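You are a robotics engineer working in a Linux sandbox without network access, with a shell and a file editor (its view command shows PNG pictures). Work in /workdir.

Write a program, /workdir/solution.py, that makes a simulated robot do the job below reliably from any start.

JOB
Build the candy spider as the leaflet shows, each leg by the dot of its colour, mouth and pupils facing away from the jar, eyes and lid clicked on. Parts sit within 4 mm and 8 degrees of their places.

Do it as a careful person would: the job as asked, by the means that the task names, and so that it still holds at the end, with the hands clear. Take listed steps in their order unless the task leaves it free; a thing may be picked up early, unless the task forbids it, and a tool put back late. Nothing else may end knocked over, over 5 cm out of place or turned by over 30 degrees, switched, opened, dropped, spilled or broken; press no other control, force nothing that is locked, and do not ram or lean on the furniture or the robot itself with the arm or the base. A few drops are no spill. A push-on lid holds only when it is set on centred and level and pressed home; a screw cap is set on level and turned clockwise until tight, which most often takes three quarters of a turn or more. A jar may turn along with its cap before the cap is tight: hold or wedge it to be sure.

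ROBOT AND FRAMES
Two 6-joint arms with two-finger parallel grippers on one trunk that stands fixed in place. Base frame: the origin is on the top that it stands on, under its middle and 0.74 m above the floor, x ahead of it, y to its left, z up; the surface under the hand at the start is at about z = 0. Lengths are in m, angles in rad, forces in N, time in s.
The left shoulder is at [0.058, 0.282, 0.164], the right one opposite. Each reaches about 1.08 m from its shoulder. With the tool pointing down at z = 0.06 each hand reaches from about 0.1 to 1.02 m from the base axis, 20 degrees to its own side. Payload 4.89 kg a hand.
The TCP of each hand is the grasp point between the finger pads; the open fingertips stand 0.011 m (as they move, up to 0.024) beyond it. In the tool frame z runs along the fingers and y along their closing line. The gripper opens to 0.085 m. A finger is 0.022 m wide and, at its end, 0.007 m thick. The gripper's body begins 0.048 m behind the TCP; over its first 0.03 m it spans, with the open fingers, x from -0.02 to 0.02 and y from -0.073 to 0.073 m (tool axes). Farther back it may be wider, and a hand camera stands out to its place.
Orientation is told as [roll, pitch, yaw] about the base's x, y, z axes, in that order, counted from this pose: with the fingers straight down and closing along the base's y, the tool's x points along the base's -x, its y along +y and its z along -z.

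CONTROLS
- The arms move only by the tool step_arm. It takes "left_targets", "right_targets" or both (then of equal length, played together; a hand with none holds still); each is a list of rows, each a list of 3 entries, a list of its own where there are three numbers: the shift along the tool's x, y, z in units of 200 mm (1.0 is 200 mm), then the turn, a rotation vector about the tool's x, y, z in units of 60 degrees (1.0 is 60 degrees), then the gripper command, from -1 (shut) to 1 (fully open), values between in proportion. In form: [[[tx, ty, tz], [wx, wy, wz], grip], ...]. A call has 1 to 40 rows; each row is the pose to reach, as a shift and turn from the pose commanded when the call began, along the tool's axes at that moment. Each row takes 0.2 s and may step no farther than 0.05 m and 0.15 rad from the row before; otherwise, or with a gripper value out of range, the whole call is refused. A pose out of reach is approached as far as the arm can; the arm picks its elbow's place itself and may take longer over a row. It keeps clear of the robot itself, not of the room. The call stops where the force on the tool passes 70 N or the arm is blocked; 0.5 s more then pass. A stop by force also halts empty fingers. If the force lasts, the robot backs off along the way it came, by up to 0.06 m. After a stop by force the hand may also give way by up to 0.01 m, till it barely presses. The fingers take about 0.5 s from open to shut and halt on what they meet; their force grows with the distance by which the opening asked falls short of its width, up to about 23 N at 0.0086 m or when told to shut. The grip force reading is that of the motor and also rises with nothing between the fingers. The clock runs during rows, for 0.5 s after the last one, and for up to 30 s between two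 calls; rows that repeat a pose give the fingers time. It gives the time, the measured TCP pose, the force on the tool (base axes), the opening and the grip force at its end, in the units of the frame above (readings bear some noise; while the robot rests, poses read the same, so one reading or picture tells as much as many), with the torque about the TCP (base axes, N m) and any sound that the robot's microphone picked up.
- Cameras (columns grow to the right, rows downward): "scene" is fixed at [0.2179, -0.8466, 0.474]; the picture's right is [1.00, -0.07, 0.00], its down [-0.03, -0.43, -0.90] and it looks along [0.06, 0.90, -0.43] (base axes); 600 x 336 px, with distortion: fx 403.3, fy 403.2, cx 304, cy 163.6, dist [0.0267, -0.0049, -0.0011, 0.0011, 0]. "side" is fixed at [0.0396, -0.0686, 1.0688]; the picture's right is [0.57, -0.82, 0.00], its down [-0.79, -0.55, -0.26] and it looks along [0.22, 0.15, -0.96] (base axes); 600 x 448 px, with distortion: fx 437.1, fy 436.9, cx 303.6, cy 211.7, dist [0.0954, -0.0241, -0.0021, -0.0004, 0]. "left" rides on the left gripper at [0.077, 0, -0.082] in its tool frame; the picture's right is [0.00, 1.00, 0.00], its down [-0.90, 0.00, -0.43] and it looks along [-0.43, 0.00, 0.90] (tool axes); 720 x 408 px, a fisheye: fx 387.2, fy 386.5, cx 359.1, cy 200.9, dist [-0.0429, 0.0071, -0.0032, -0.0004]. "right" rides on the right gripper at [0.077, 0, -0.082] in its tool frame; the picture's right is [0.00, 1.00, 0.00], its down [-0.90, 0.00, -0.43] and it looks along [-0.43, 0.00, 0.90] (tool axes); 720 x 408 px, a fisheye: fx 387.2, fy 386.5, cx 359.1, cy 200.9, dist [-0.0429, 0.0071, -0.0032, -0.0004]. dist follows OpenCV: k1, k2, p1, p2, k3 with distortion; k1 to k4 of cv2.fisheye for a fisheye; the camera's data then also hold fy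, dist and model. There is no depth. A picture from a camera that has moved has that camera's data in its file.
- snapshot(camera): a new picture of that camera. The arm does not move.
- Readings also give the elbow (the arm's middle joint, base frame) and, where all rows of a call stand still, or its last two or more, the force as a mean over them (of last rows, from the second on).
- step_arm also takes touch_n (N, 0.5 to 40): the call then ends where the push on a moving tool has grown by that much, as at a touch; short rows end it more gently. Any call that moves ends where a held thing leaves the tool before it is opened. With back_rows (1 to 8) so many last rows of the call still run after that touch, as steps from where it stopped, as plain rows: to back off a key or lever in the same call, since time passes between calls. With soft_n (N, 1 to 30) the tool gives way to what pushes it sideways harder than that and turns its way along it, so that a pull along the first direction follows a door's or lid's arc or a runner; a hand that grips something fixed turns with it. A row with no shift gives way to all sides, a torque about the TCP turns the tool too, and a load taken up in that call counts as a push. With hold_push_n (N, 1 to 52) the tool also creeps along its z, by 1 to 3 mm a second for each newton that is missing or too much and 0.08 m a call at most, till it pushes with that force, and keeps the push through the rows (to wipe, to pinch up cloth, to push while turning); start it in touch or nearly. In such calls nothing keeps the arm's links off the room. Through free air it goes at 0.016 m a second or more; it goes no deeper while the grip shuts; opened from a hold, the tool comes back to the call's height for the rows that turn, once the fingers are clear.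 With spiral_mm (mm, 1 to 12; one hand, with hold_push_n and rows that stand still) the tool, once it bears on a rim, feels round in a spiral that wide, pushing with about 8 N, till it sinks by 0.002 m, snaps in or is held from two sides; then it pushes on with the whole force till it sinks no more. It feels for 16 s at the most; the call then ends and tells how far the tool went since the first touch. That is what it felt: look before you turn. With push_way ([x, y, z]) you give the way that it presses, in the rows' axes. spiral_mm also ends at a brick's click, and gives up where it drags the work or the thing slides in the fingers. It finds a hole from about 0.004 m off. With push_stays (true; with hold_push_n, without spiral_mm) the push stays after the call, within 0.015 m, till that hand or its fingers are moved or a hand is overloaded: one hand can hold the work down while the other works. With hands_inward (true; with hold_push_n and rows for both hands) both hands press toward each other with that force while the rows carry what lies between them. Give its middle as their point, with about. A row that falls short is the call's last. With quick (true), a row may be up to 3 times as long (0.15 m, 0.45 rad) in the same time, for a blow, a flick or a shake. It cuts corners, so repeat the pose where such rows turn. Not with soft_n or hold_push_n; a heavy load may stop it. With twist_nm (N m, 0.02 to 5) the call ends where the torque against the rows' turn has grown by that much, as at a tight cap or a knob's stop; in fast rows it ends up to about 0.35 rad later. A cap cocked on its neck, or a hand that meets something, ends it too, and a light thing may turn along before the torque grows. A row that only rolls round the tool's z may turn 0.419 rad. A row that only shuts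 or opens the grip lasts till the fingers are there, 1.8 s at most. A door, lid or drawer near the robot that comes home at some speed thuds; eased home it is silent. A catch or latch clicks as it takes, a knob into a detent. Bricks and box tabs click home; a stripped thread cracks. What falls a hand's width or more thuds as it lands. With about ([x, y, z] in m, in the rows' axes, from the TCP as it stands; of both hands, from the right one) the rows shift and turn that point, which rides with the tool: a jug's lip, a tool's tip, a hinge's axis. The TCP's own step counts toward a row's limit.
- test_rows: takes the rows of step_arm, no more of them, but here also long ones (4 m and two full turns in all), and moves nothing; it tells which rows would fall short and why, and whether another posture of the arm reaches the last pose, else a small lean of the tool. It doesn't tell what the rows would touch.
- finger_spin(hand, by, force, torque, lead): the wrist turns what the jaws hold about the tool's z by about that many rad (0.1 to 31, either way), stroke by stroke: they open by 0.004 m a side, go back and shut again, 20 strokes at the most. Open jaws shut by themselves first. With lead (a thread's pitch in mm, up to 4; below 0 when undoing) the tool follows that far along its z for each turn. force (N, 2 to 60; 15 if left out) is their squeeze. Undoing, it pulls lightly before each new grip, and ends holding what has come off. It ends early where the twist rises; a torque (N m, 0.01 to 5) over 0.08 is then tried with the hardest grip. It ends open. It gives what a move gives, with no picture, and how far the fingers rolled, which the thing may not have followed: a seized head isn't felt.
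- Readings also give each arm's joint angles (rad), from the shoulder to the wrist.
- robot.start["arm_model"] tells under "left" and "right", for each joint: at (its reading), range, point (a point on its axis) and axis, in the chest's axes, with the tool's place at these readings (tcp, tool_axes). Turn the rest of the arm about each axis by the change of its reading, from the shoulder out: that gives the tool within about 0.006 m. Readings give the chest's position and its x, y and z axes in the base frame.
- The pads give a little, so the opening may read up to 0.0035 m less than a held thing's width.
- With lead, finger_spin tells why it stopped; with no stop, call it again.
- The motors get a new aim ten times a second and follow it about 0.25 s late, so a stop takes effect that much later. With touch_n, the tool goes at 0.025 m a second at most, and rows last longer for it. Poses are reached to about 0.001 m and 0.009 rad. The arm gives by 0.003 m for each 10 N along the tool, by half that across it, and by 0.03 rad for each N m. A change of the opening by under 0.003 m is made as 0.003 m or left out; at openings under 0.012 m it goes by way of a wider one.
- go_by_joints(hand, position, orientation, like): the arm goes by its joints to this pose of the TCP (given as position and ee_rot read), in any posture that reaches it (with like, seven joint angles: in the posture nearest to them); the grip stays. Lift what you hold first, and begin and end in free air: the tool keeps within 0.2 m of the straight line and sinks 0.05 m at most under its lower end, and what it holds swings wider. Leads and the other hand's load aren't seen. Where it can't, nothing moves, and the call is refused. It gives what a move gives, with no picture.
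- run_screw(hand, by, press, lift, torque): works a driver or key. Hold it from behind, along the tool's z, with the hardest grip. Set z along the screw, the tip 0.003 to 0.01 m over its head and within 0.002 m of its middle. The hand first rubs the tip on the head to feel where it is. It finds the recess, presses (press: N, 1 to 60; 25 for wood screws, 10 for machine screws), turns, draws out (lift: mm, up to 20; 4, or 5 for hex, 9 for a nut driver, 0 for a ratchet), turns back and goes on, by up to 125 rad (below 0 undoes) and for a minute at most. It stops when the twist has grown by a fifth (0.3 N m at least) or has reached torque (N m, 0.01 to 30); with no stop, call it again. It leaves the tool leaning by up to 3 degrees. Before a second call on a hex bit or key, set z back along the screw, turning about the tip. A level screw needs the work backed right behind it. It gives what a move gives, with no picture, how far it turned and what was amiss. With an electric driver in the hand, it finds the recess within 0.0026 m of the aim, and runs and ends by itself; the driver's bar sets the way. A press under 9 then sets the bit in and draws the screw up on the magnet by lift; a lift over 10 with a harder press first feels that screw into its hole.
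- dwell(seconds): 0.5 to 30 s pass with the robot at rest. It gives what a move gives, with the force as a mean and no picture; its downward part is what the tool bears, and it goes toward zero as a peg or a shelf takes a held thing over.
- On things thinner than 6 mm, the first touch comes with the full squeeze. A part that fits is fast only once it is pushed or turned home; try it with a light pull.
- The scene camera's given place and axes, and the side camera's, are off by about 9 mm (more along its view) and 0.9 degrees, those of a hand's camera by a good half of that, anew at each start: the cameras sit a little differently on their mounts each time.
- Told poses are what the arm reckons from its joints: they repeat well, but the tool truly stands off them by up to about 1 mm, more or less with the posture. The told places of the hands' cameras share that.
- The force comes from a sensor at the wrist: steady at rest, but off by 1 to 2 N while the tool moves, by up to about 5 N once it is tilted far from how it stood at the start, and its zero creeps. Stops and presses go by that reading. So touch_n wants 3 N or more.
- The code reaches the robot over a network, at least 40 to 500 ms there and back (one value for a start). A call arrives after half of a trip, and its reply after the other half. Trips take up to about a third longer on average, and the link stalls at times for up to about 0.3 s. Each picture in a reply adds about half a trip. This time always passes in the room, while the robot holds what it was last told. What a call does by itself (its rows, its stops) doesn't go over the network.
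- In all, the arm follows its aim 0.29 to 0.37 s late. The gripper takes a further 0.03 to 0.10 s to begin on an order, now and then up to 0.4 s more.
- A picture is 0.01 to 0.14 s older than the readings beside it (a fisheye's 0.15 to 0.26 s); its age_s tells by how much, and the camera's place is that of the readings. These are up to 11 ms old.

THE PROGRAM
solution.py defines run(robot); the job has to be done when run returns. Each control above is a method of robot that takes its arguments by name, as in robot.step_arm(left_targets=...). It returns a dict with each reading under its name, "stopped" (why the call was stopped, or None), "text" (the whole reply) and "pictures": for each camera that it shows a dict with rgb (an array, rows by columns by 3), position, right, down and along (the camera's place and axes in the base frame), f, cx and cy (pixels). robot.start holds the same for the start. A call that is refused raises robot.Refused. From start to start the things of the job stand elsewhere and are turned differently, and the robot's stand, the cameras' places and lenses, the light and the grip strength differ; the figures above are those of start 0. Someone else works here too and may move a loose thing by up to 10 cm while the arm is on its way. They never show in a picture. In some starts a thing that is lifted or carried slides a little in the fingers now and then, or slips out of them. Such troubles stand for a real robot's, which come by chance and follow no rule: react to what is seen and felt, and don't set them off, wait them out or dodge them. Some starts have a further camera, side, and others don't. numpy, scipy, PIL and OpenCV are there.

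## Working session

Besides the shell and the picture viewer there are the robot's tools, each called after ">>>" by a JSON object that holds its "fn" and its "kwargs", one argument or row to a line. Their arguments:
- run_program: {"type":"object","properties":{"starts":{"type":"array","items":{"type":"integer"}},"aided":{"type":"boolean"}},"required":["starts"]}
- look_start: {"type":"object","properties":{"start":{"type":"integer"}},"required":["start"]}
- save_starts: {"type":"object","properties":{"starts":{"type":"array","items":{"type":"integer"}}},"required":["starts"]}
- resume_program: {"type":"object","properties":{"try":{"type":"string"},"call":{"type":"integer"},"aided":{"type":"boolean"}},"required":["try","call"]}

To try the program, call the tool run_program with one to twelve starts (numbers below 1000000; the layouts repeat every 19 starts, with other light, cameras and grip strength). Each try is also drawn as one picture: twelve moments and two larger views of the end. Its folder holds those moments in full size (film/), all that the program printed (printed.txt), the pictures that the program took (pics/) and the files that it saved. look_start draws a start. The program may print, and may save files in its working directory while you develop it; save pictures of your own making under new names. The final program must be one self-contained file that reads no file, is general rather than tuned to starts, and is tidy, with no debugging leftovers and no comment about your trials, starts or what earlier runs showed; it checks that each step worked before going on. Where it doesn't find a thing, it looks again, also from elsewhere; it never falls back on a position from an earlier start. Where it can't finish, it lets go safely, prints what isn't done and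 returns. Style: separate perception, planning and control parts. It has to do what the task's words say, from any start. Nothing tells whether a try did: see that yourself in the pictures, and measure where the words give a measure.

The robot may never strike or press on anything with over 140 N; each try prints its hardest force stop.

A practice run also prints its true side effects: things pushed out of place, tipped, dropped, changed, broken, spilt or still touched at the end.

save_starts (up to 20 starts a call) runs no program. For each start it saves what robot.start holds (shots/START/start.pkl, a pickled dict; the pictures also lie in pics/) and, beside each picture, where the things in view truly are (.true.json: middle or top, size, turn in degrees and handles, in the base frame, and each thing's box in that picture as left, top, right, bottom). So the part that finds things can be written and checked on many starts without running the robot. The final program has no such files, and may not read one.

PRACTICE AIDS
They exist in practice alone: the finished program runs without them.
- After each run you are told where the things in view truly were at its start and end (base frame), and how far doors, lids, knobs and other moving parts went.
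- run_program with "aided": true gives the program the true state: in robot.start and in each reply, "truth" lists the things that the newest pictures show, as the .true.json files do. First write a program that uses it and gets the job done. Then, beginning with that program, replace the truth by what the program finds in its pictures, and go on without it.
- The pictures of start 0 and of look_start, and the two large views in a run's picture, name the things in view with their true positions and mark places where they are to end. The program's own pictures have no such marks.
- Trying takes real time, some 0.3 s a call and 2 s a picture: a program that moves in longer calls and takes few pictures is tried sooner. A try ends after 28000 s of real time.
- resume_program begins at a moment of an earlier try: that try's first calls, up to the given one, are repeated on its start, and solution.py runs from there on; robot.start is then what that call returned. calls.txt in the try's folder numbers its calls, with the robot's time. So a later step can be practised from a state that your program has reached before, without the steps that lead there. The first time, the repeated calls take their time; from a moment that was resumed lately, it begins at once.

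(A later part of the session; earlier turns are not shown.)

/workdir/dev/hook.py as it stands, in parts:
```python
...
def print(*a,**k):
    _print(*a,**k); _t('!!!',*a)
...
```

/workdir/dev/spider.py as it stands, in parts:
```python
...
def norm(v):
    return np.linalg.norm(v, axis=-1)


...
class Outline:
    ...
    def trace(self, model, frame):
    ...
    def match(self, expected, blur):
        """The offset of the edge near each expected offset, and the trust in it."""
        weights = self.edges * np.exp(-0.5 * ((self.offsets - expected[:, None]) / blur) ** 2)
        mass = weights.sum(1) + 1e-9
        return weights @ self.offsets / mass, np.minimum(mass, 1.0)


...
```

View /workdir/v/o.png

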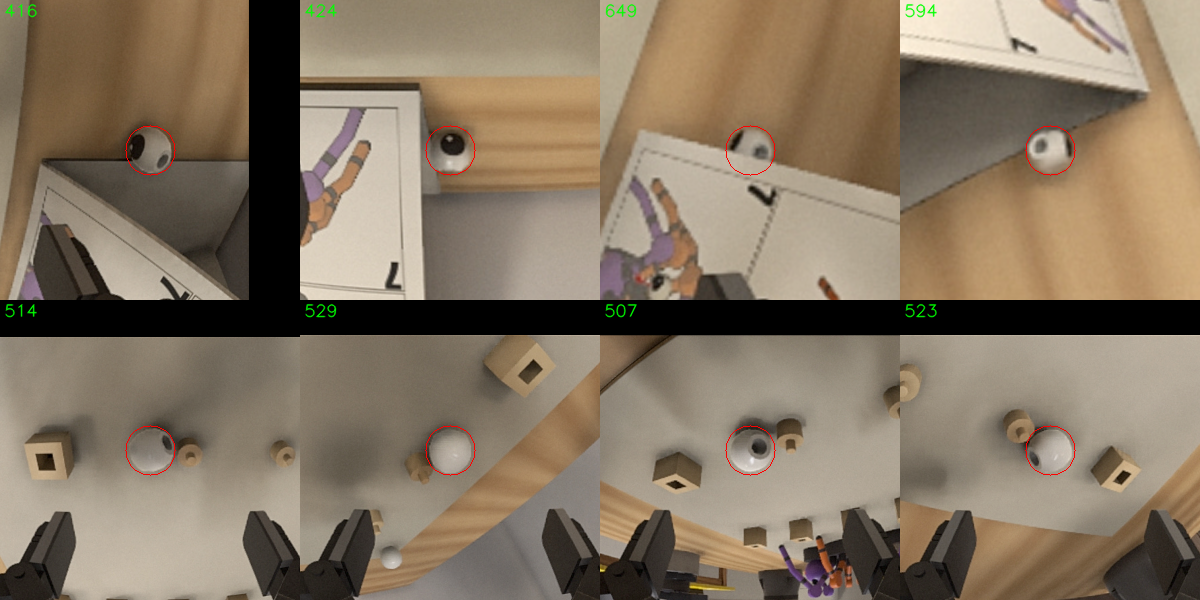

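```bash
cd /workdir && sed -n '/^== left eye (call 351/,/^== right eye/p' runs/027_start114/trace.txt | cut -c1-170 | head -24; echo ----; sed -n '/^== jar (call 76/,/^== lid/p' runs/027_start117/trace.txt | grep -v "n[23][0-9] t"| cut -c1-190 | head -60
```

```text
== left eye (call 351, 600s)
    #352 r n20 t856 [ 0.3601 -0.4701  0.3299] F [ 0.   0.3 -0.4] w 0.0853   
    #353 l n23 t862 [0.3036 0.3613 0.0757] F [-0.7  0.5  0.6] w 0.0554   
    #354 l n2 t863 [0.3035 0.3613 0.0757] F [-0.7  0.6  0.5] w 0.0853   
    #356 l n36 t871 [0.3317 0.4136 0.0556] F [0.7 0.  1.7] w 0.0853   
    #358 l n29 t878 [0.3252 0.3572 0.1001] F [0.2 0.2 1. ] w 0.0853   
    #359 l n6 t880 [0.3243 0.3527 0.0696] F [0.6 0.  1.5] w 0.0853   
    #361 l n40 t890 [0.2485 0.302  0.1305] F [-0.7  1.   0.6] w 0.0853   
    #362 l n7 t892 [0.2419 0.2984 0.1041] F [-1.7  1.   0.9] w 0.0853   
  locate eye [355, 357, 360, 363] at [0.2995 0.377  0.0163] tilt 76 s0.23 m-0.01 ERR [27.5 61.  -0.7] yaw -165.1 tilt 76.3/0 0.8s
  locate eye [355, 357, 360, 363] at [0.2725 0.3165 0.0171] tilt 0 s0.69 m1.00 ERR [0.5 0.5 0.1] yaw 0.2 tilt 0.0/0 0.5s
  locate eye [355, 357, 360, 363] at [0.3864 0.4521 0.0253] tilt 122 s0.31 m0.32 ERR [-33.6  89.1   8.3] yaw -25.9 tilt 121.7/0 0.5s
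    #364 l n6 t896 [0.2786 0.28   0.0647] F [-1.2  0.7  0.8] w 0.0853   
    #366 l n34 t904 [0.309  0.3722 0.075 ] F [1.  0.4 2.9] w 0.0853   
    #368 l n28 t911 [0.2765 0.2878 0.0698] F [-0.2  0.   1.1] w 0.0853   
    #370 l n29 t918 [0.2854 0.295  0.0998] F [-0.5  0.1  0.8] w 0.0853   
    #371 l n20 t923 [0.2911 0.2996 0.0714] F [-0.7 -0.2  1.1] w 0.0853   
  locate eye [365, 367, 369, 372] at [0.2723 0.3162 0.0169] tilt 0 s0.69 m0.88 ERR [ 0.3  0.2 -0.1] yaw 1.1 tilt 0.0/0 0.7s
  locate eye [365, 367, 369, 372] at [0.3669 0.3811 0.0169] tilt 0 s0.24 m0.28 ERR [-53.1  18.1  -0.1] yaw 22.2 tilt 0.0/0 0.5s
  choose eye of 1: left cl [0.87 0.5  0.  ] po [-0.13  0.22 -0.97] at [ 0.003 -0.005  0.031] open 0.046 goal [ 0.237 -0.023  0.073] tilt 0 0.7s
    #373 l n23 t931 [0.2895 0.3136 0.0812] F [ 0.4 -0.7  0.5] w 0.0853   
    #374 l n2 t932 [0.2895 0.3136 0.0811] F [ 0.3 -0.6  0.6] w 0.0464   
  confirm eye [375] d [0.1 0.  0.1] s0.69 ERR [ 0.4  0.2 -0. ] yaw 1.1 tilt 0.0/0
    #376 l n11 t936 [0.2772 0.315  0.0375] F [ 0.2 -0.5  0.9] w 0.0464 {'touch_n': 5}  
----
== jar (call 76, 192s)
  choose jar of 12: right cl [ 0.87 -0.5   0.  ] po [ 0.  0. -1.] at [0.    0.    0.051] open 0.082 goal [ 0.382 -0.06   0.012] tilt 0 0.1s
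    #78 r n2 t224 [ 0.4062 -0.3458  0.1026] F [ 0.5 -0.2  0.1] w 0.0824   
  confirm jar [79] d [ 0.6  0.7 -0.4] s0.58 ERR [-0.5  0.6 -0.4] tilt 0.2/0
    #80 r n11 t228 [ 0.406  -0.3458  0.057 ] F [-0.1 -0.1  0.1] w 0.0824 {'touch_n': 5}  
    #81 r n2 t230 [ 0.4058 -0.3458  0.0574] F [-0.3 -0.4 -0.2] w 0.058   
    #82 r n5 t232 [ 0.4055 -0.3458  0.0852] F [ 0.5 -0.4 -2. ] w 0.058   
!!! jar: the jar left the fingers
    #84 r n5 t236 [ 0.4044 -0.3335  0.19  ] F [ 0.1 -0.8 -0.4] w 0.0 {'touch_n': 15}  
    #85 r n4 t238 [ 0.412  -0.3303  0.122 ] F [0.  0.3 0.6] w 0.0   
    #86 r n2 t240 [ 0.4123 -0.3304  0.1221] F [-0.3  0.   0.3] w 0.0851   
    #89 r n9 t252 [ 0.446  -0.3284  0.1112] F [-0.7 -4.2 -1.9] w 0.0851   
  locate jar [87, 90, 92] at [ 0.3737 -0.3253  0.0597] tilt 62 s0.28 m0.34 ERR [31.7 19.7 23.7] tilt 62.2/72 1.8s
  locate jar [87, 90, 92] at [ 0.3416 -0.3453  0.0358] tilt 71 s0.54 m0.79 ERR [-0.4 -0.3 -0.2] tilt 71.0/72 1.2s
    #93 r n13 t265 [ 0.3284 -0.3326  0.1165] F [-0.1 -0.8  1.1] w 0.0851   
  locate jar [94, 96, 98] at [ 0.3391 -0.3407  0.0372] tilt 123 s0.36 m0.61 ERR [-2.9  4.3  1.2] tilt 123.1/72 1.7s
  locate jar [94, 96, 98] at [ 0.341  -0.3394  0.0374] tilt 105 s0.34 m0.60 ERR [-1.   5.6  1.4] tilt 105.0/72 1.4s
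== jar (call 98, 231s)
  choose jar of 12: None 0.0s
  handover None | None 0.0s
  choose jar of 60: right cl [-0.67  0.74  0.  ] po [ 0.64  0.58 -0.5 ] at [-0.005 -0.004  0.048] open 0.082 goal [ 0.393 -0.421  0.009] tilt 0 0.2s
    #100 r n2 t291 [ 0.3317 -0.3915  0.0576] F [-2.7  1.8  1. ] w 0.0824   
  confirm jar [101] d [-0.3 -1.1  0.6] s0.27 ERR [-3.2  3.2  1.9] tilt 123.0/72
    #102 r n11 t295 [ 0.3372 -0.3524  0.0373] F [-2.1  1.   2.2] w 0.0824 {'touch_n': 5}  
    #103 r n2 t297 [ 0.3372 -0.3526  0.0375] F [-1.7  0.7  2.3] w 0.0779   
    #104 r n2 t299 [ 0.3372 -0.3526  0.0375] F [-2.1  0.5  1.9] w 0.0821   
    #105 r n5 t301 [ 0.3322 -0.3921  0.0574] F [-2.4  1.9  1.6] w 0.0821   
!!! jar: the fingers did not close on the jar
== jar (call 105, 239s)
    #106 r n15 t305 [ 0.3336 -0.4191  0.0605] F [-3.2  0.8  0.9] w 0.0821   
    #107 r n2 t306 [ 0.3336 -0.4192  0.0604] F [-3.   0.7  1.1] w 0.0848   
    #109 r n40 t316 [ 0.2828 -0.2898  0.1317] F [ 0.  -0.7  2.3] w 0.0848   
    #110 r n3 t318 [ 0.2829 -0.2897  0.1317] F [ 0.4 -0.6  2.2] w 0.0848   
  locate jar [108, 111, 113] at [ 0.3373 -0.3431  0.0325] tilt 87 s0.36 m0.59 ERR [-0.7  2.9 -1.5] tilt 87.4/90 1.7s
  locate jar [108, 111, 113] at [ 0.3384 -0.3399  0.0235] tilt 36 s0.39 m0.58 ERR [  0.4   6.1 -10.5] tilt 35.6/90 1.2s
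  choose jar of 12: None 0.1s
  handover None | None 0.0s
  choose jar of 60: None 1.6s
  choose jar of 28: right cl [0.6 0.8 0. ] po [ 0.78 -0.58 -0.26] at [-0.006  0.004  0.046] open 0.082 goal [ 0.36  -0.402  0.037] tilt 87 0.1s
    #114 r n17 t334 [ 0.3337 -0.3644  0.0824] F [-0.4  0.8  0.3] w 0.0848   
    #115 r n2 t336 [ 0.3337 -0.3645  0.0824] F [-0.6  0.9  0.3] w 0.0821   
  confirm jar [116] d [ 2.1  0.4 -0.2] s0.20 ERR [ 1.5  3.3 -1.7] tilt 87.4/90
!!! jar: the jar is no longer where it was
== jar (call 116, 260s)
    #117 r n5 t338 [ 0.3448 -0.3767  0.107 ] F [-0.4 -0.4 -1.6] w 0.0821   
    #118 r n2 t340 [ 0.3448 -0.3767  0.1069] F [-0.1 -0.4 -1.4] w 0.0848   
    #122 r n40 t356 [ 0.37   -0.2234  0.2386] F [ 0.3  0.8 -0.1] w 0.0848   
    #123 r n19 t361 [ 0.3458 -0.4065  0.0847] F [-2.   1.5  0.4] w 0.0848   
  locate jar [119, 121, 124] at [ 0.3378 -0.3457  0.0338] tilt 90 s0.54 m0.72 ERR [-0.2  0.3 -0.2] tilt 90.4/90 1.6s
  locate jar [119, 121, 124] at [ 0.3387 -0.3453  0.0331] tilt 89 s0.45 m0.63 ERR [ 0.7  0.7 -0.9] tilt 89.3/90 1.1s
  choose jar of 12: None 0.1s
  handover None | None 0.0s
  choose jar of 60: None 0.5s
  choose jar of 28: right cl [-0.5   0.87  0.  ] po [ 0.87  0.5  -0.  ] at [-0.011 -0.006  0.044] open 0.082 goal [ 0.36  -0.402  0.039] tilt 90 0.5s
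    #126 r n9 t376 [ 0.3296 -0.3742  0.0832] F [-0.7  0.6  0.8] w 0.0848   
    #127 r n2 t377 [ 0.3295 -0.3741  0.0831] F [-0.1  0.7  1.1] w 0.0821   
  confirm jar [128] d [-0.5 -0.5 -0. ] s0.57 ERR [-0.7 -0.2 -0.3] tilt 90.5/90
    #129 r n11 t381 [ 0.3314 -0.3513  0.0443] F [-1.2  1.4 -0.1] w 0.0821 {'touch_n': 5}  
    #130 r n2 t383 [ 0.3314 -0.3514  0.0446] F [-0.8  1.5  0.2] w 0.0576   
    #131 r n5 t385 [ 0.3314 -0.3509  0.0727] F [-0.8  0.6 -0.9] w 0.0576   
```

```bash
cd /workdir && cat > dev/supp.py <<'EOF'
import glob,re,sys,numpy as np,collections
D=collections.defaultdict(list)
for f in glob.glob('/workdir/runs/02[2-9]*/trace.txt')+glob.glob('/workdir/runs/03*/trace.txt'):
    first=True
    for l in open(f):
        if l.startswith('== '): first=False
        m=re.match(r'  (locate|confirm|refit) ([a-z ]+) \[([\d, ]+)\].* s(\d\.\d+).*ERR \[([^\]]*)\]',l)
        if m:
            e=np.linalg.norm(np.array(m[5].split(),float)); v=[int(x) for x in m[3].split(',')]
            fn=m[1]+('-far' if m[1]=='locate' and v!=sorted(v) or first else '')
            D[m[2].split()[-1],fn,e<6].append(float(m[4]))
for k in sorted(D):
    a=np.sort(D[k]); print(k,len(a),'low',a[:5],'med',np.median(a),'high',a[-5:])
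EOF
python dev/supp.py
```

```text
('body', 'confirm', np.True_) 2 low [0.9  0.92] med 0.91 high [0.9  0.92]
('body', 'locate', np.True_) 2 low [0.87 0.9 ] med 0.885 high [0.87 0.9 ]
('body', 'locate-far', np.False_) 18 low [0.05 0.05 0.08 0.11 0.12] med 0.72 high [0.81 0.84 0.85 0.87 0.87]
('body', 'locate-far', np.True_) 22 low [0.67 0.71 0.76 0.76 0.77] med 0.845 high [0.86 0.87 0.87 0.88 0.91]
('eye', 'confirm', np.True_) 66 low [0.47 0.54 0.6  0.61 0.61] med 0.66 high [0.7  0.71 0.71 0.73 0.75]
('eye', 'locate', np.False_) 144 low [0.   0.   0.   0.   0.09] med 0.25 high [0.45 0.47 0.47 0.5  0.52]
('eye', 'locate', np.True_) 131 low [0.24 0.43 0.54 0.57 0.6 ] med 0.7 high [0.75 0.76 0.76 0.79 0.81]
('eye', 'locate-far', np.False_) 32 low [0.22 0.25 0.25 0.25 0.26] med 0.31 high [0.36 0.38 0.41 0.42 0.43]
('eye', 'locate-far', np.True_) 56 low [0.52 0.54 0.56 0.57 0.58] med 0.64 high [0.71 0.72 0.74 0.75 0.78]
('eye', 'refit', np.True_) 110 low [0.52 0.53 0.54 0.55 0.56] med 0.61 high [0.67 0.68 0.69 0.69 0.7 ]
('head', 'confirm', np.True_) 44 low [0.33 0.48 0.48 0.48 0.49] med 0.65 high [0.71 0.72 0.72 0.72 0.73]
('head', 'locate', np.False_) 2 low [0.03 0.03] med 0.03 high [0.03 0.03]
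('head', 'locate', np.True_) 52 low [0.38 0.4  0.41 0.44 0.44] med 0.62 high [0.68 0.68 0.71 0.71 0.73]
('head', 'locate-far', np.True_) 29 low [0.32 0.4  0.47 0.49 0.5 ] med 0.66 high [0.75 0.75 0.75 0.76 0.76]
('head', 'refit', np.True_) 253 low [0.36 0.37 0.38 0.38 0.38] med 0.56 high [0.73 0.74 0.74 0.75 0.75]
('jar', 'confirm', np.True_) 36 low [0.2  0.27 0.4  0.4  0.41] med 0.52 high [0.57 0.57 0.58 0.59 0.6 ]
('jar', 'locate', np.False_) 11 low [0.17 0.19 0.21 0.23 0.26] med 0.26 high [0.27 0.28 0.33 0.37 0.39]
('jar', 'locate', np.True_) 50 low [0.34 0.36 0.36 0.36 0.36] med 0.46 high [0.55 0.55 0.56 0.56 0.56]
('jar', 'locate-far', np.False_) 10 low [0.36 0.39 0.4  0.4  0.42] med 0.425 high [0.43 0.43 0.44 0.46 0.47]
('jar', 'locate-far', np.True_) 18 low [0.37 0.43 0.44 0.46 0.46] med 0.495 high [0.56 0.62 0.64 0.68 0.7 ]
('jar', 'refit', np.True_) 85 low [0.36 0.37 0.38 0.39 0.39] med 0.48 high [0.59 0.59 0.6  0.6  0.62]
('leg', 'confirm', np.True_) 230 low [0.5  0.54 0.55 0.55 0.56] med 0.71 high [0.77 0.77 0.78 0.78 0.78]
('leg', 'locate', np.False_) 9 low [0.06 0.09 0.11 0.11 0.16] med 0.16 high [0.16 0.2  0.2  0.23 0.31]
('leg', 'locate', np.True_) 22 low [0.43 0.44 0.61 0.62 0.63] med 0.66 high [0.69 0.7  0.72 0.72 0.73]
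('leg', 'refit', np.True_) 696 low [0.43 0.45 0.47 0.47 0.48] med 0.6 high [0.72 0.72 0.73 0.74 0.74]
('lid', 'confirm', np.True_) 34 low [0.7  0.72 0.73 0.74 0.77] med 0.82 high [0.86 0.86 0.86 0.86 0.88]
('lid', 'locate', np.False_) 4 low [0.05 0.1  0.23 0.26] med 0.165 high [0.05 0.1  0.23 0.26]
('lid', 'locate', np.True_) 40 low [0.31 0.31 0.56 0.57 0.61] med 0.845 high [0.89 0.9  0.9  0.91 0.91]
('lid', 'locate-far', np.True_) 28 low [0.69 0.71 0.73 0.74 0.74] med 0.835 high [0.89 0.89 0.89 0.89 0.9 ]
('lid', 'refit', np.True_) 78 low [0.42 0.43 0.44 0.46 0.48] med 0.67 high [0.84 0.84 0.84 0.86 0.88]
```

```bash
cd /workdir && wc -l src/* && cat src/0_* src/1_* src/2_*
```

```text
  107 src/1_geometry.py
  263 src/2_models.py
  604 src/3_perception.py
  431 src/4_planning.py
  159 src/5_control.py
  431 src/6_job.py
 1995 total
"""Build the candy spider: jar, lid, short legs, long legs, head and eyes, in the leaflet's order.

Perception fits solid models of the parts to the hand cameras' pictures. Planning chooses views,
grips and paths that keep clear of the scene and of the robot. Control moves the hands and fits
each part by touch, and the job checks each step before the next.
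"""
import functools
import itertools
from dataclasses import dataclass, field, replace

import cv2
import numpy as np
from scipy.optimize import least_squares
from scipy.spatial import ConvexHull, cKDTree
from scipy.spatial.transform import Rotation

# ----------------------------------------------------------------------------------------------
# Geometry: poses are 4 x 4 matrices, in m and rad
# ----------------------------------------------------------------------------------------------

MM = 0.001
X, Y, Z = np.eye(3)
DOWN = np.diag([-1.0, 1.0, -1.0])


def norm(v):
    return np.linalg.norm(v, axis=-1)


def unit(v):
    return v / (norm(v)[..., None] + 1e-12)


def ramp(values, low, high):
    return np.clip((values - low) / (high - low), 0, 1)


def rot(vector):
    return Rotation.from_rotvec(vector).as_matrix()


def rotvec(matrix):
    return Rotation.from_matrix(matrix).as_rotvec()


def pose(axes=None, place=(0, 0, 0)):
    result = np.eye(4)
    result[:3, 3] = place
    if axes is not None:
        result[:3, :3] = axes
    return result


def inv(frame):
    return pose(frame[:3, :3].T, -frame[:3, :3].T @ frame[:3, 3])


def apply(frame, points):
    return np.asarray(points) @ frame[:3, :3].T + frame[:3, 3]


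def shifted(frame, by):
    return pose(frame[:3, :3], frame[:3, 3] + by)


def twist(values):
    return pose(rot(values[3:6]), values[:3])


def untwist(frame):
    return np.r_[frame[:3, 3], rotvec(frame[:3, :3])]


def gap(a, b):
    """Distance and angle between two poses."""
    return norm(a[:3, 3] - b[:3, 3]), norm(rotvec(a[:3, :3].T @ b[:3, :3]))


def swing(a, b):
    """Rotation vector of the least turn from direction a to direction b."""
    axis = np.cross(a, b)
    return unit(axis) * np.arctan2(norm(axis), a @ b)


def heading(azimuth, tilt=np.pi / 2):
    """Direction that leans from the vertical by tilt, toward azimuth."""
    return np.array([np.cos(azimuth) * np.sin(tilt), np.sin(azimuth) * np.sin(tilt), np.cos(tilt)])


def tilt_of(frame):
    return np.arccos(np.clip(frame[2, 2], -1, 1))


def levelled(frame):
    """The upright pose nearest to frame."""
    return pose(rot(swing(frame[:3, 2], Z)) @ frame[:3, :3], frame[:3, 3])


def circle(count):
    return np.arange(count) * 2 * np.pi / count


def spread_directions(count):
    heights = 1 - (2 * np.arange(count) + 1) / count
    return heading(np.arange(count) * np.pi * (3 - np.sqrt(5)), np.arccos(heights)).T


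# ----------------------------------------------------------------------------------------------
# Models of the kit and the gripper: convex pieces of one colour each, drawn in mm
# ----------------------------------------------------------------------------------------------

DARK, PURPLE, ORANGE, WHITE, GLINT, HOLLOW, WEB, RED, GREEN, CANDY, GLASS, OTHER = range(12)
SIGHTS = spread_directions(120)
BOARD_TOP = 0.006
BODY_TOP = 0.028


def lathe(profile, at=(0, 0, 0), axis=Z, sides=24):
    """Corners of a solid of revolution, from (radius, height) pairs."""
    points = np.array([r * heading(a) + h * Z for r, h in profile for a in circle(sides)])
    return points @ rot(swing(Z, unit(np.asarray(axis, float)))).T + at


def rod(a, b, radius):
    return lathe([(radius, 0), (radius, norm(b - a))], a, b - a, 12)


def ball(at, radius):
    return spread_directions(30) * radius * 1.03 + at


def box(low, high):
    return np.array(list(itertools.product(*zip(low, high))), float)


class Model:
    """A solid made of convex pieces, given as (corners, colour)."""

    def __init__(self, pieces, is_round=False):
        self.round = is_round
        self.hulls = [ConvexHull(corners * MM) for corners, _ in pieces]
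        self.corners = [hull.points[hull.vertices] for hull in self.hulls]
        self.colours = np.array([colour for _, colour in pieces])
        planes = [np.unique(hull.equations.round(6), axis=0) for hull in self.hulls]
        self.planes = np.vstack(planes)
        self.starts = np.cumsum([0] + [len(p) for p in planes[:-1]])
        self.outline = np.vstack(self.corners)
        self.middle = (self.outline.min(0) + self.outline.max(0)) / 2
        self.radius = norm(self.outline - self.middle).max()

    def depths(self, origin, rays):
        """How far each ray runs to each piece (inf where it misses)."""
        slope = rays @ self.planes[:, :3].T + 1e-12
        reach = -(origin @ self.planes[:, :3].T + self.planes[:, 3]) / slope
        enter = np.maximum.reduceat(np.where(slope < 0, reach, -np.inf), self.starts, axis=1)
        leave = np.minimum.reduceat(np.where(slope > 0, reach, np.inf), self.starts, axis=1)
        return np.where((enter < leave) & (leave > 0), enter, np.inf)

    def scatter(self, index, count):
        """Points spread evenly over one piece, with their normals."""
        hull, random = self.hulls[index], np.random.default_rng(index)
        faces = hull.points[hull.simplices]
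        areas = np.cumsum(norm(np.cross(faces[:, 1] - faces[:, 0], faces[:, 2] - faces[:, 0])))
        chosen = np.searchsorted(areas, (np.arange(count) + 0.5) / count * areas[-1])
        mix = random.dirichlet(np.ones(3), count)
        return np.einsum('ij,ijk->ik', mix, faces[chosen]), hull.equations[chosen, :3]

    def skin(self):
        """Surface points, close enough together to stand for the solid in clearance checks."""
        points = [self.scatter(i, int(hull.area / (4 * MM) ** 2) + 1)[0] for i, hull in enumerate(self.hulls)]
        points = np.vstack(points + self.corners)
        return points[np.unique((points / (3 * MM)).round(), axis=0, return_index=True)[1]]

    def tree(self):
        return cKDTree(self.skin)

    def spots(self):
        """Sample points, their colours, and the area that each shows toward each of SIGHTS."""
        points, colours, shown = [], [], []
        for i in range(len(self.hulls)):
            count = int(np.clip(self.hulls[i].area / (7 * MM) ** 2, 14, 90))
            spots, normals = self.scatter(i, count)
            facing = ramp(SIGHTS @ normals.T, 0.2, 1) * self.hulls[i].area / count
            for row, sight in zip(facing, SIGHTS):
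                depths = self.depths(spots + 0.05 * MM * normals, np.tile(sight, (count, 1)))
                row *= np.isinf(depths[:, self.colours != GLASS].min(1))
            keep = facing.any(0)
            points.append(spots[keep])
            colours += [self.colours[i]] * keep.sum()
            shown.append(facing[:, keep])
        return np.vstack(points), np.array(colours), np.hstack(shown)


@dataclass(eq=False)
class Grip:
    """A way to hold a part: the tool's pose in the part's frame, and how far the part may turn as the pads take it."""
    tool: np.ndarray
    width: float
    cost: float = 0.0
    play: float = 0.008


@dataclass
class Cue:
    """How a part shows from afar: as a round patch of a colour, at some height, within spread of its middle."""
    colour: int
    height: float
    radius: float
    spread: float = 0.012


@dataclass(eq=False)
class Kind:
    """A sort of part. Its z is up and its x to the front (or outward) as it sits in the spider.

    It counts as seen where the share proof of its outline lies on edges. It goes into its seat over
    the length stroke, with a force of push at the most. One that can't stand is lifted by a side
    grip when it lies, and handed over to the other hand.
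    """
    name: str
    model: Model
    cue: Cue
    grips: list = field(default_factory=list)
    side_grips: list = field(default_factory=list)
    lies_on: np.ndarray = field(default_factory=lambda: spread_directions(80))
    stands: bool = True
    wobble: float = 0.06
    proof: float = 0.44
    stroke: float = 0.0
    push: float = 7.0
    leeway: float = 0.11
    clicks: bool = False


def fingertip(opening):
    """How far the fingertips stand beyond the TCP."""
    return np.interp(opening, [0.022, 0.04, 0.06, 0.085], [0.024, 0.0225, 0.019, 0.011])


@functools.lru_cache(None)
def gripper_boxes(opening_mm):
    """Low and high corners of boxes that hold the gripper, in the tool frame."""
    tip, half = fingertip(opening_mm * MM) / MM, opening_mm / 2
    boxes = [[(-20, -43, -100), (20, 43, -48)], [(-38, -38, -160), (38, 38, -100)],
             [(-55, -20, -120), (-30, 20, -83)], [(63, -15, -115), (100, 15, -86)]]
    for x, near, far, back, front in ((11, half, half + 7.5, 40, 0), (8, half, half + 13.5, 40, 6),
                                      (16, half - 2, half + 34, 65, 40), (18, 0, max(half + 34, 66), 105, 62)):
        boxes += [[(-x, near, tip - back), (x, far, tip - front)], [(-x, -far, tip - back), (x, -near, tip - front)]]
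    return np.array(boxes) * MM


@functools.lru_cache(None)
def gripper_model(opening_mm, fingers_only=False):
    return Model([(box(low / MM, high / MM), OTHER) for low, high in gripper_boxes(opening_mm)[4 * fingers_only:]])


def grips_about(point, closing, best, width, depths, pitches, **qualities):
    """Grips along one closing line, with the fingers pointing along best or pitched away from it.

    depths tell how far the fingertips reach past point.
    """
    grips = []
    for pitch, (rank, depth) in itertools.product(np.radians(pitches), enumerate(depths)):
        pointing = rot(closing * pitch) @ best
        tool = pose(np.column_stack([np.cross(closing, pointing), closing, pointing]),
                    np.array(point) * MM - pointing * (fingertip(width * MM) - depth * MM))
        grips.append(Grip(tool, width * MM, abs(pitch) + 0.15 * rank, **qualities))
    return grips


def waist_grips(height, width, depths, **qualities):
    """Grips across the waist of a round part, from every side."""
    return [grip for azimuth in circle(24)
            for grip in grips_about((0, 0, height), heading(azimuth), -Z, width, depths, range(-165, 181, 15), **qualities)]


def make_leg(name, colour, knee, bend, foot):
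    joints = [np.array([u, 0.0, z]) for u, z in ((0, 12.5), knee, bend, foot)]
    pieces = [(box((-3.7, -3.7, -14), (3.7, 3.7, 0)), DARK),
              (lathe([(6.3, 0), (6.3, 12), (4.7, 16.7), (1.8, 18.8)], sides=16), DARK),
              (lathe([(10.1, -5.75), (10.7, -5.1), (10.7, 5.1), (10.1, 5.75)], joints[1], Y), colour),
              (ball(joints[2], 4.8), colour), (ball(joints[3], 4.7), colour)]
    for a, b in zip(joints, joints[1:]):
        pieces += [(rod(a, a + 0.47 * (b - a), 4.8), colour), (rod(a + 0.59 * (b - a), b, 4.8), colour),
                   (rod(a + 0.47 * (b - a), a + 0.59 * (b - a), 5.0), DARK)]
    knee_grips = [grip for side in (Y, -Y)
                  for grip in grips_about(joints[1], side, -Z, 12, [13], [0, -15, 15, -30, 30], play=0.002)]
    side_grips = []
    for a, b, share, width in ((0 * Z, joints[0], 0.4, 13), (*joints[:2], 0.45, 10), (*joints[1:3], 0.75, 10),
                               (*joints[2:], 0.5, 10), (*joints[2:], 0.9, 10)):
        across = np.cross(unit(b - a), Y)
        for closing, side in itertools.product((across, -across), (Y, -Y)):
            for depths, pitches in (([3.5, 2], [0]), ([0], [-20, 20]), ([-3], [-35, 35])):
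                side_grips += grips_about(a + share * (b - a), closing, side, width, depths, pitches)
    return Kind(name, Model(pieces), Cue(colour, 0.012, 0.011, 0.04), knee_grips, side_grips, np.array([Y, -Y]),
                stands=False, stroke=0.014, push=6.0)


def make_head():
    skull = [(12, 0), (16.8, 4), (20.5, 9), (23.3, 15), (24, 21), (23.4, 27), (20.7, 33), (15.4, 38), (9, 41.5)]
    pieces = [(lathe(skull, sides=32), PURPLE), (box((-4.8, -4.8, -15), (4.8, 4.8, 0)), DARK)]
    for side in (-1, 1):
        pieces += [(lathe([(5.25, 34), (5.25, 44.4)], (3, 12.7 * side, 0), sides=16), DARK),
                   (lathe([(2.8, 44.4), (2.8, 51.3), (2, 52.4)], (3, 12.7 * side, 0), sides=12), DARK)]
    for azimuth, height in ((0, 18.1), (-0.57, 20.7), (0.57, 20.7)):
        pieces.append((lathe([(2.8, 23.3), (2.8, 24.2)], Z * height, heading(azimuth), 8), RED))
    return Kind('head', Model(pieces), Cue(PURPLE, 0.03, 0.024), waist_grips(21, 48, [13, 8], play=0.015),
                wobble=0.5, stroke=0.015, push=10.0)


def make_eye():
    globe = [(6, 0), (9.2, 3.2), (10.9, 7.5), (11.1, 11), (10.5, 14.5), (9, 18), (5.6, 20.7), (0, 22)]
    pieces = [(np.minimum(lathe(globe), (9.3, 99, 99)), WHITE),
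              (lathe([(6.5, 9.2), (3.9, 10.85), (0, 11.2)], Z * 11.5, X, 16), DARK),
              (lathe([(1.5, 10.5), (1.5, 11.25)], (0, -1.9, 13.4), X, 10), GLINT),
              (lathe([(3.9, -0.1), (3.9, 1)], sides=16), HOLLOW)]
    return Kind('eye', Model(pieces), Cue(WHITE, 0.015, 0.011), waist_grips(11, 22, [6.5, 3]),
                wobble=0.5, stroke=0.008, leeway=0.08, clicks=True)


def make_jar():
    globe = [(20.1, 19.5), (26.2, 26), (28.7, 34), (29.9, 43), (29.2, 52), (25.2, 60), (20.2, 66)]
    pieces = [(lathe([(20, 0), (20, 22)], sides=32), CANDY), (lathe([(21, 64), (19.1, 69), (19.1, 76)], sides=32), GLASS),
              (lathe(globe, sides=32), CANDY)]
    return Kind('jar', Model(pieces, True), Cue(GREEN, 0.04, 0.027), waist_grips(44, 58, [12, 7]),
                lies_on=np.array([heading(azimuth, tilt) for azimuth in circle(8) for tilt in (1.3, 1.85)]),
                proof=0.36, stroke=0.016)


def make_lid():
    pieces = [(lathe([(22.7, 0), (22.7, 14.3), (22, 15)], sides=32), DARK), (lathe([(18.5, 14), (18.5, 15.1)]), WEB)]
    return Kind('lid', Model(pieces, True), Cue(DARK, 0.012, 0.023), waist_grips(8, 46, [5, 2.5, 0.5]), stroke=0.009, clicks=True)


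LEG_PLACES = [(np.radians(angle), ORANGE if abs(abs(angle) - 90) < 30 else PURPLE)
              for angle in (-73, -107, 73, 107, 39, -39, 141, -141)]


def make_body():
    pieces = [(lathe([(radius, -22), (radius, 0)], (x, 0, 0), sides=48), DARK)
              for x, radius in ((0, 50.7), (78, 39.7), (-62, 26.7))]
    pieces += [(lathe([(3.5, -1), (3.5, 0.1)], 25.5 * heading(azimuth), sides=16), colour)
               for azimuth, colour in LEG_PLACES]
    neck_grips = [grip for side in (Y, -Y) for grip in grips_about((-62, 0, -11), side, -Z, 53.4, [5], [0, -15, 15])]
    return Kind('body', Model(pieces), Cue(DARK, BODY_TOP, 0.06), neck_grips)


LEG_STANDS = [pose(rot(Z * np.sign(y) * np.pi / 2), np.array([x, y, 26]) * MM) for y in (-185, 185) for x in (-90, -30, 30, 90)]


def make_fixtures():
    """The stands and the leaflet, about the middle of the leg stands on the table's top."""
    stands = [box((-10.5, -10.5, -20), (10.5, 10.5, 0)) + stand[:3, 3] / MM for stand in LEG_STANDS]
    stands += [box((-66.5, 343.5, 6), (-43.5, 366.5, 22))]
    stands += [lathe([(6.8, 6), (6.8, 16), (3, 22.5)], (x, 355, 0), sides=12) for x in (25, 85)]
    leaflet = np.array([(x, y, z) for x, z in ((190, 0), (384, 268), (400, 0)) for y in (-260, 290)], float)
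    return [Model([(corners, OTHER)]) for corners in stands], Model([(leaflet, OTHER)])


BODY, JAR, LID, HEAD, EYE = make_body(), make_jar(), make_lid(), make_head(), make_eye()
LEGS = {ORANGE: make_leg('orange leg', ORANGE, (28, 46.6), (56, 17.9), (70, -16.3)),
        PURPLE: make_leg('purple leg', PURPLE, (36, 59.6), (72, 22.3), (90, -16.3))}
PARTS = [JAR, LID, HEAD, EYE, *LEGS.values()]
GLOBE = Model([(spread_directions(150) * 11.6, WHITE)])
STANDS, LEAFLET = make_fixtures()

cat: 'src/0_*': No such file or directory
```

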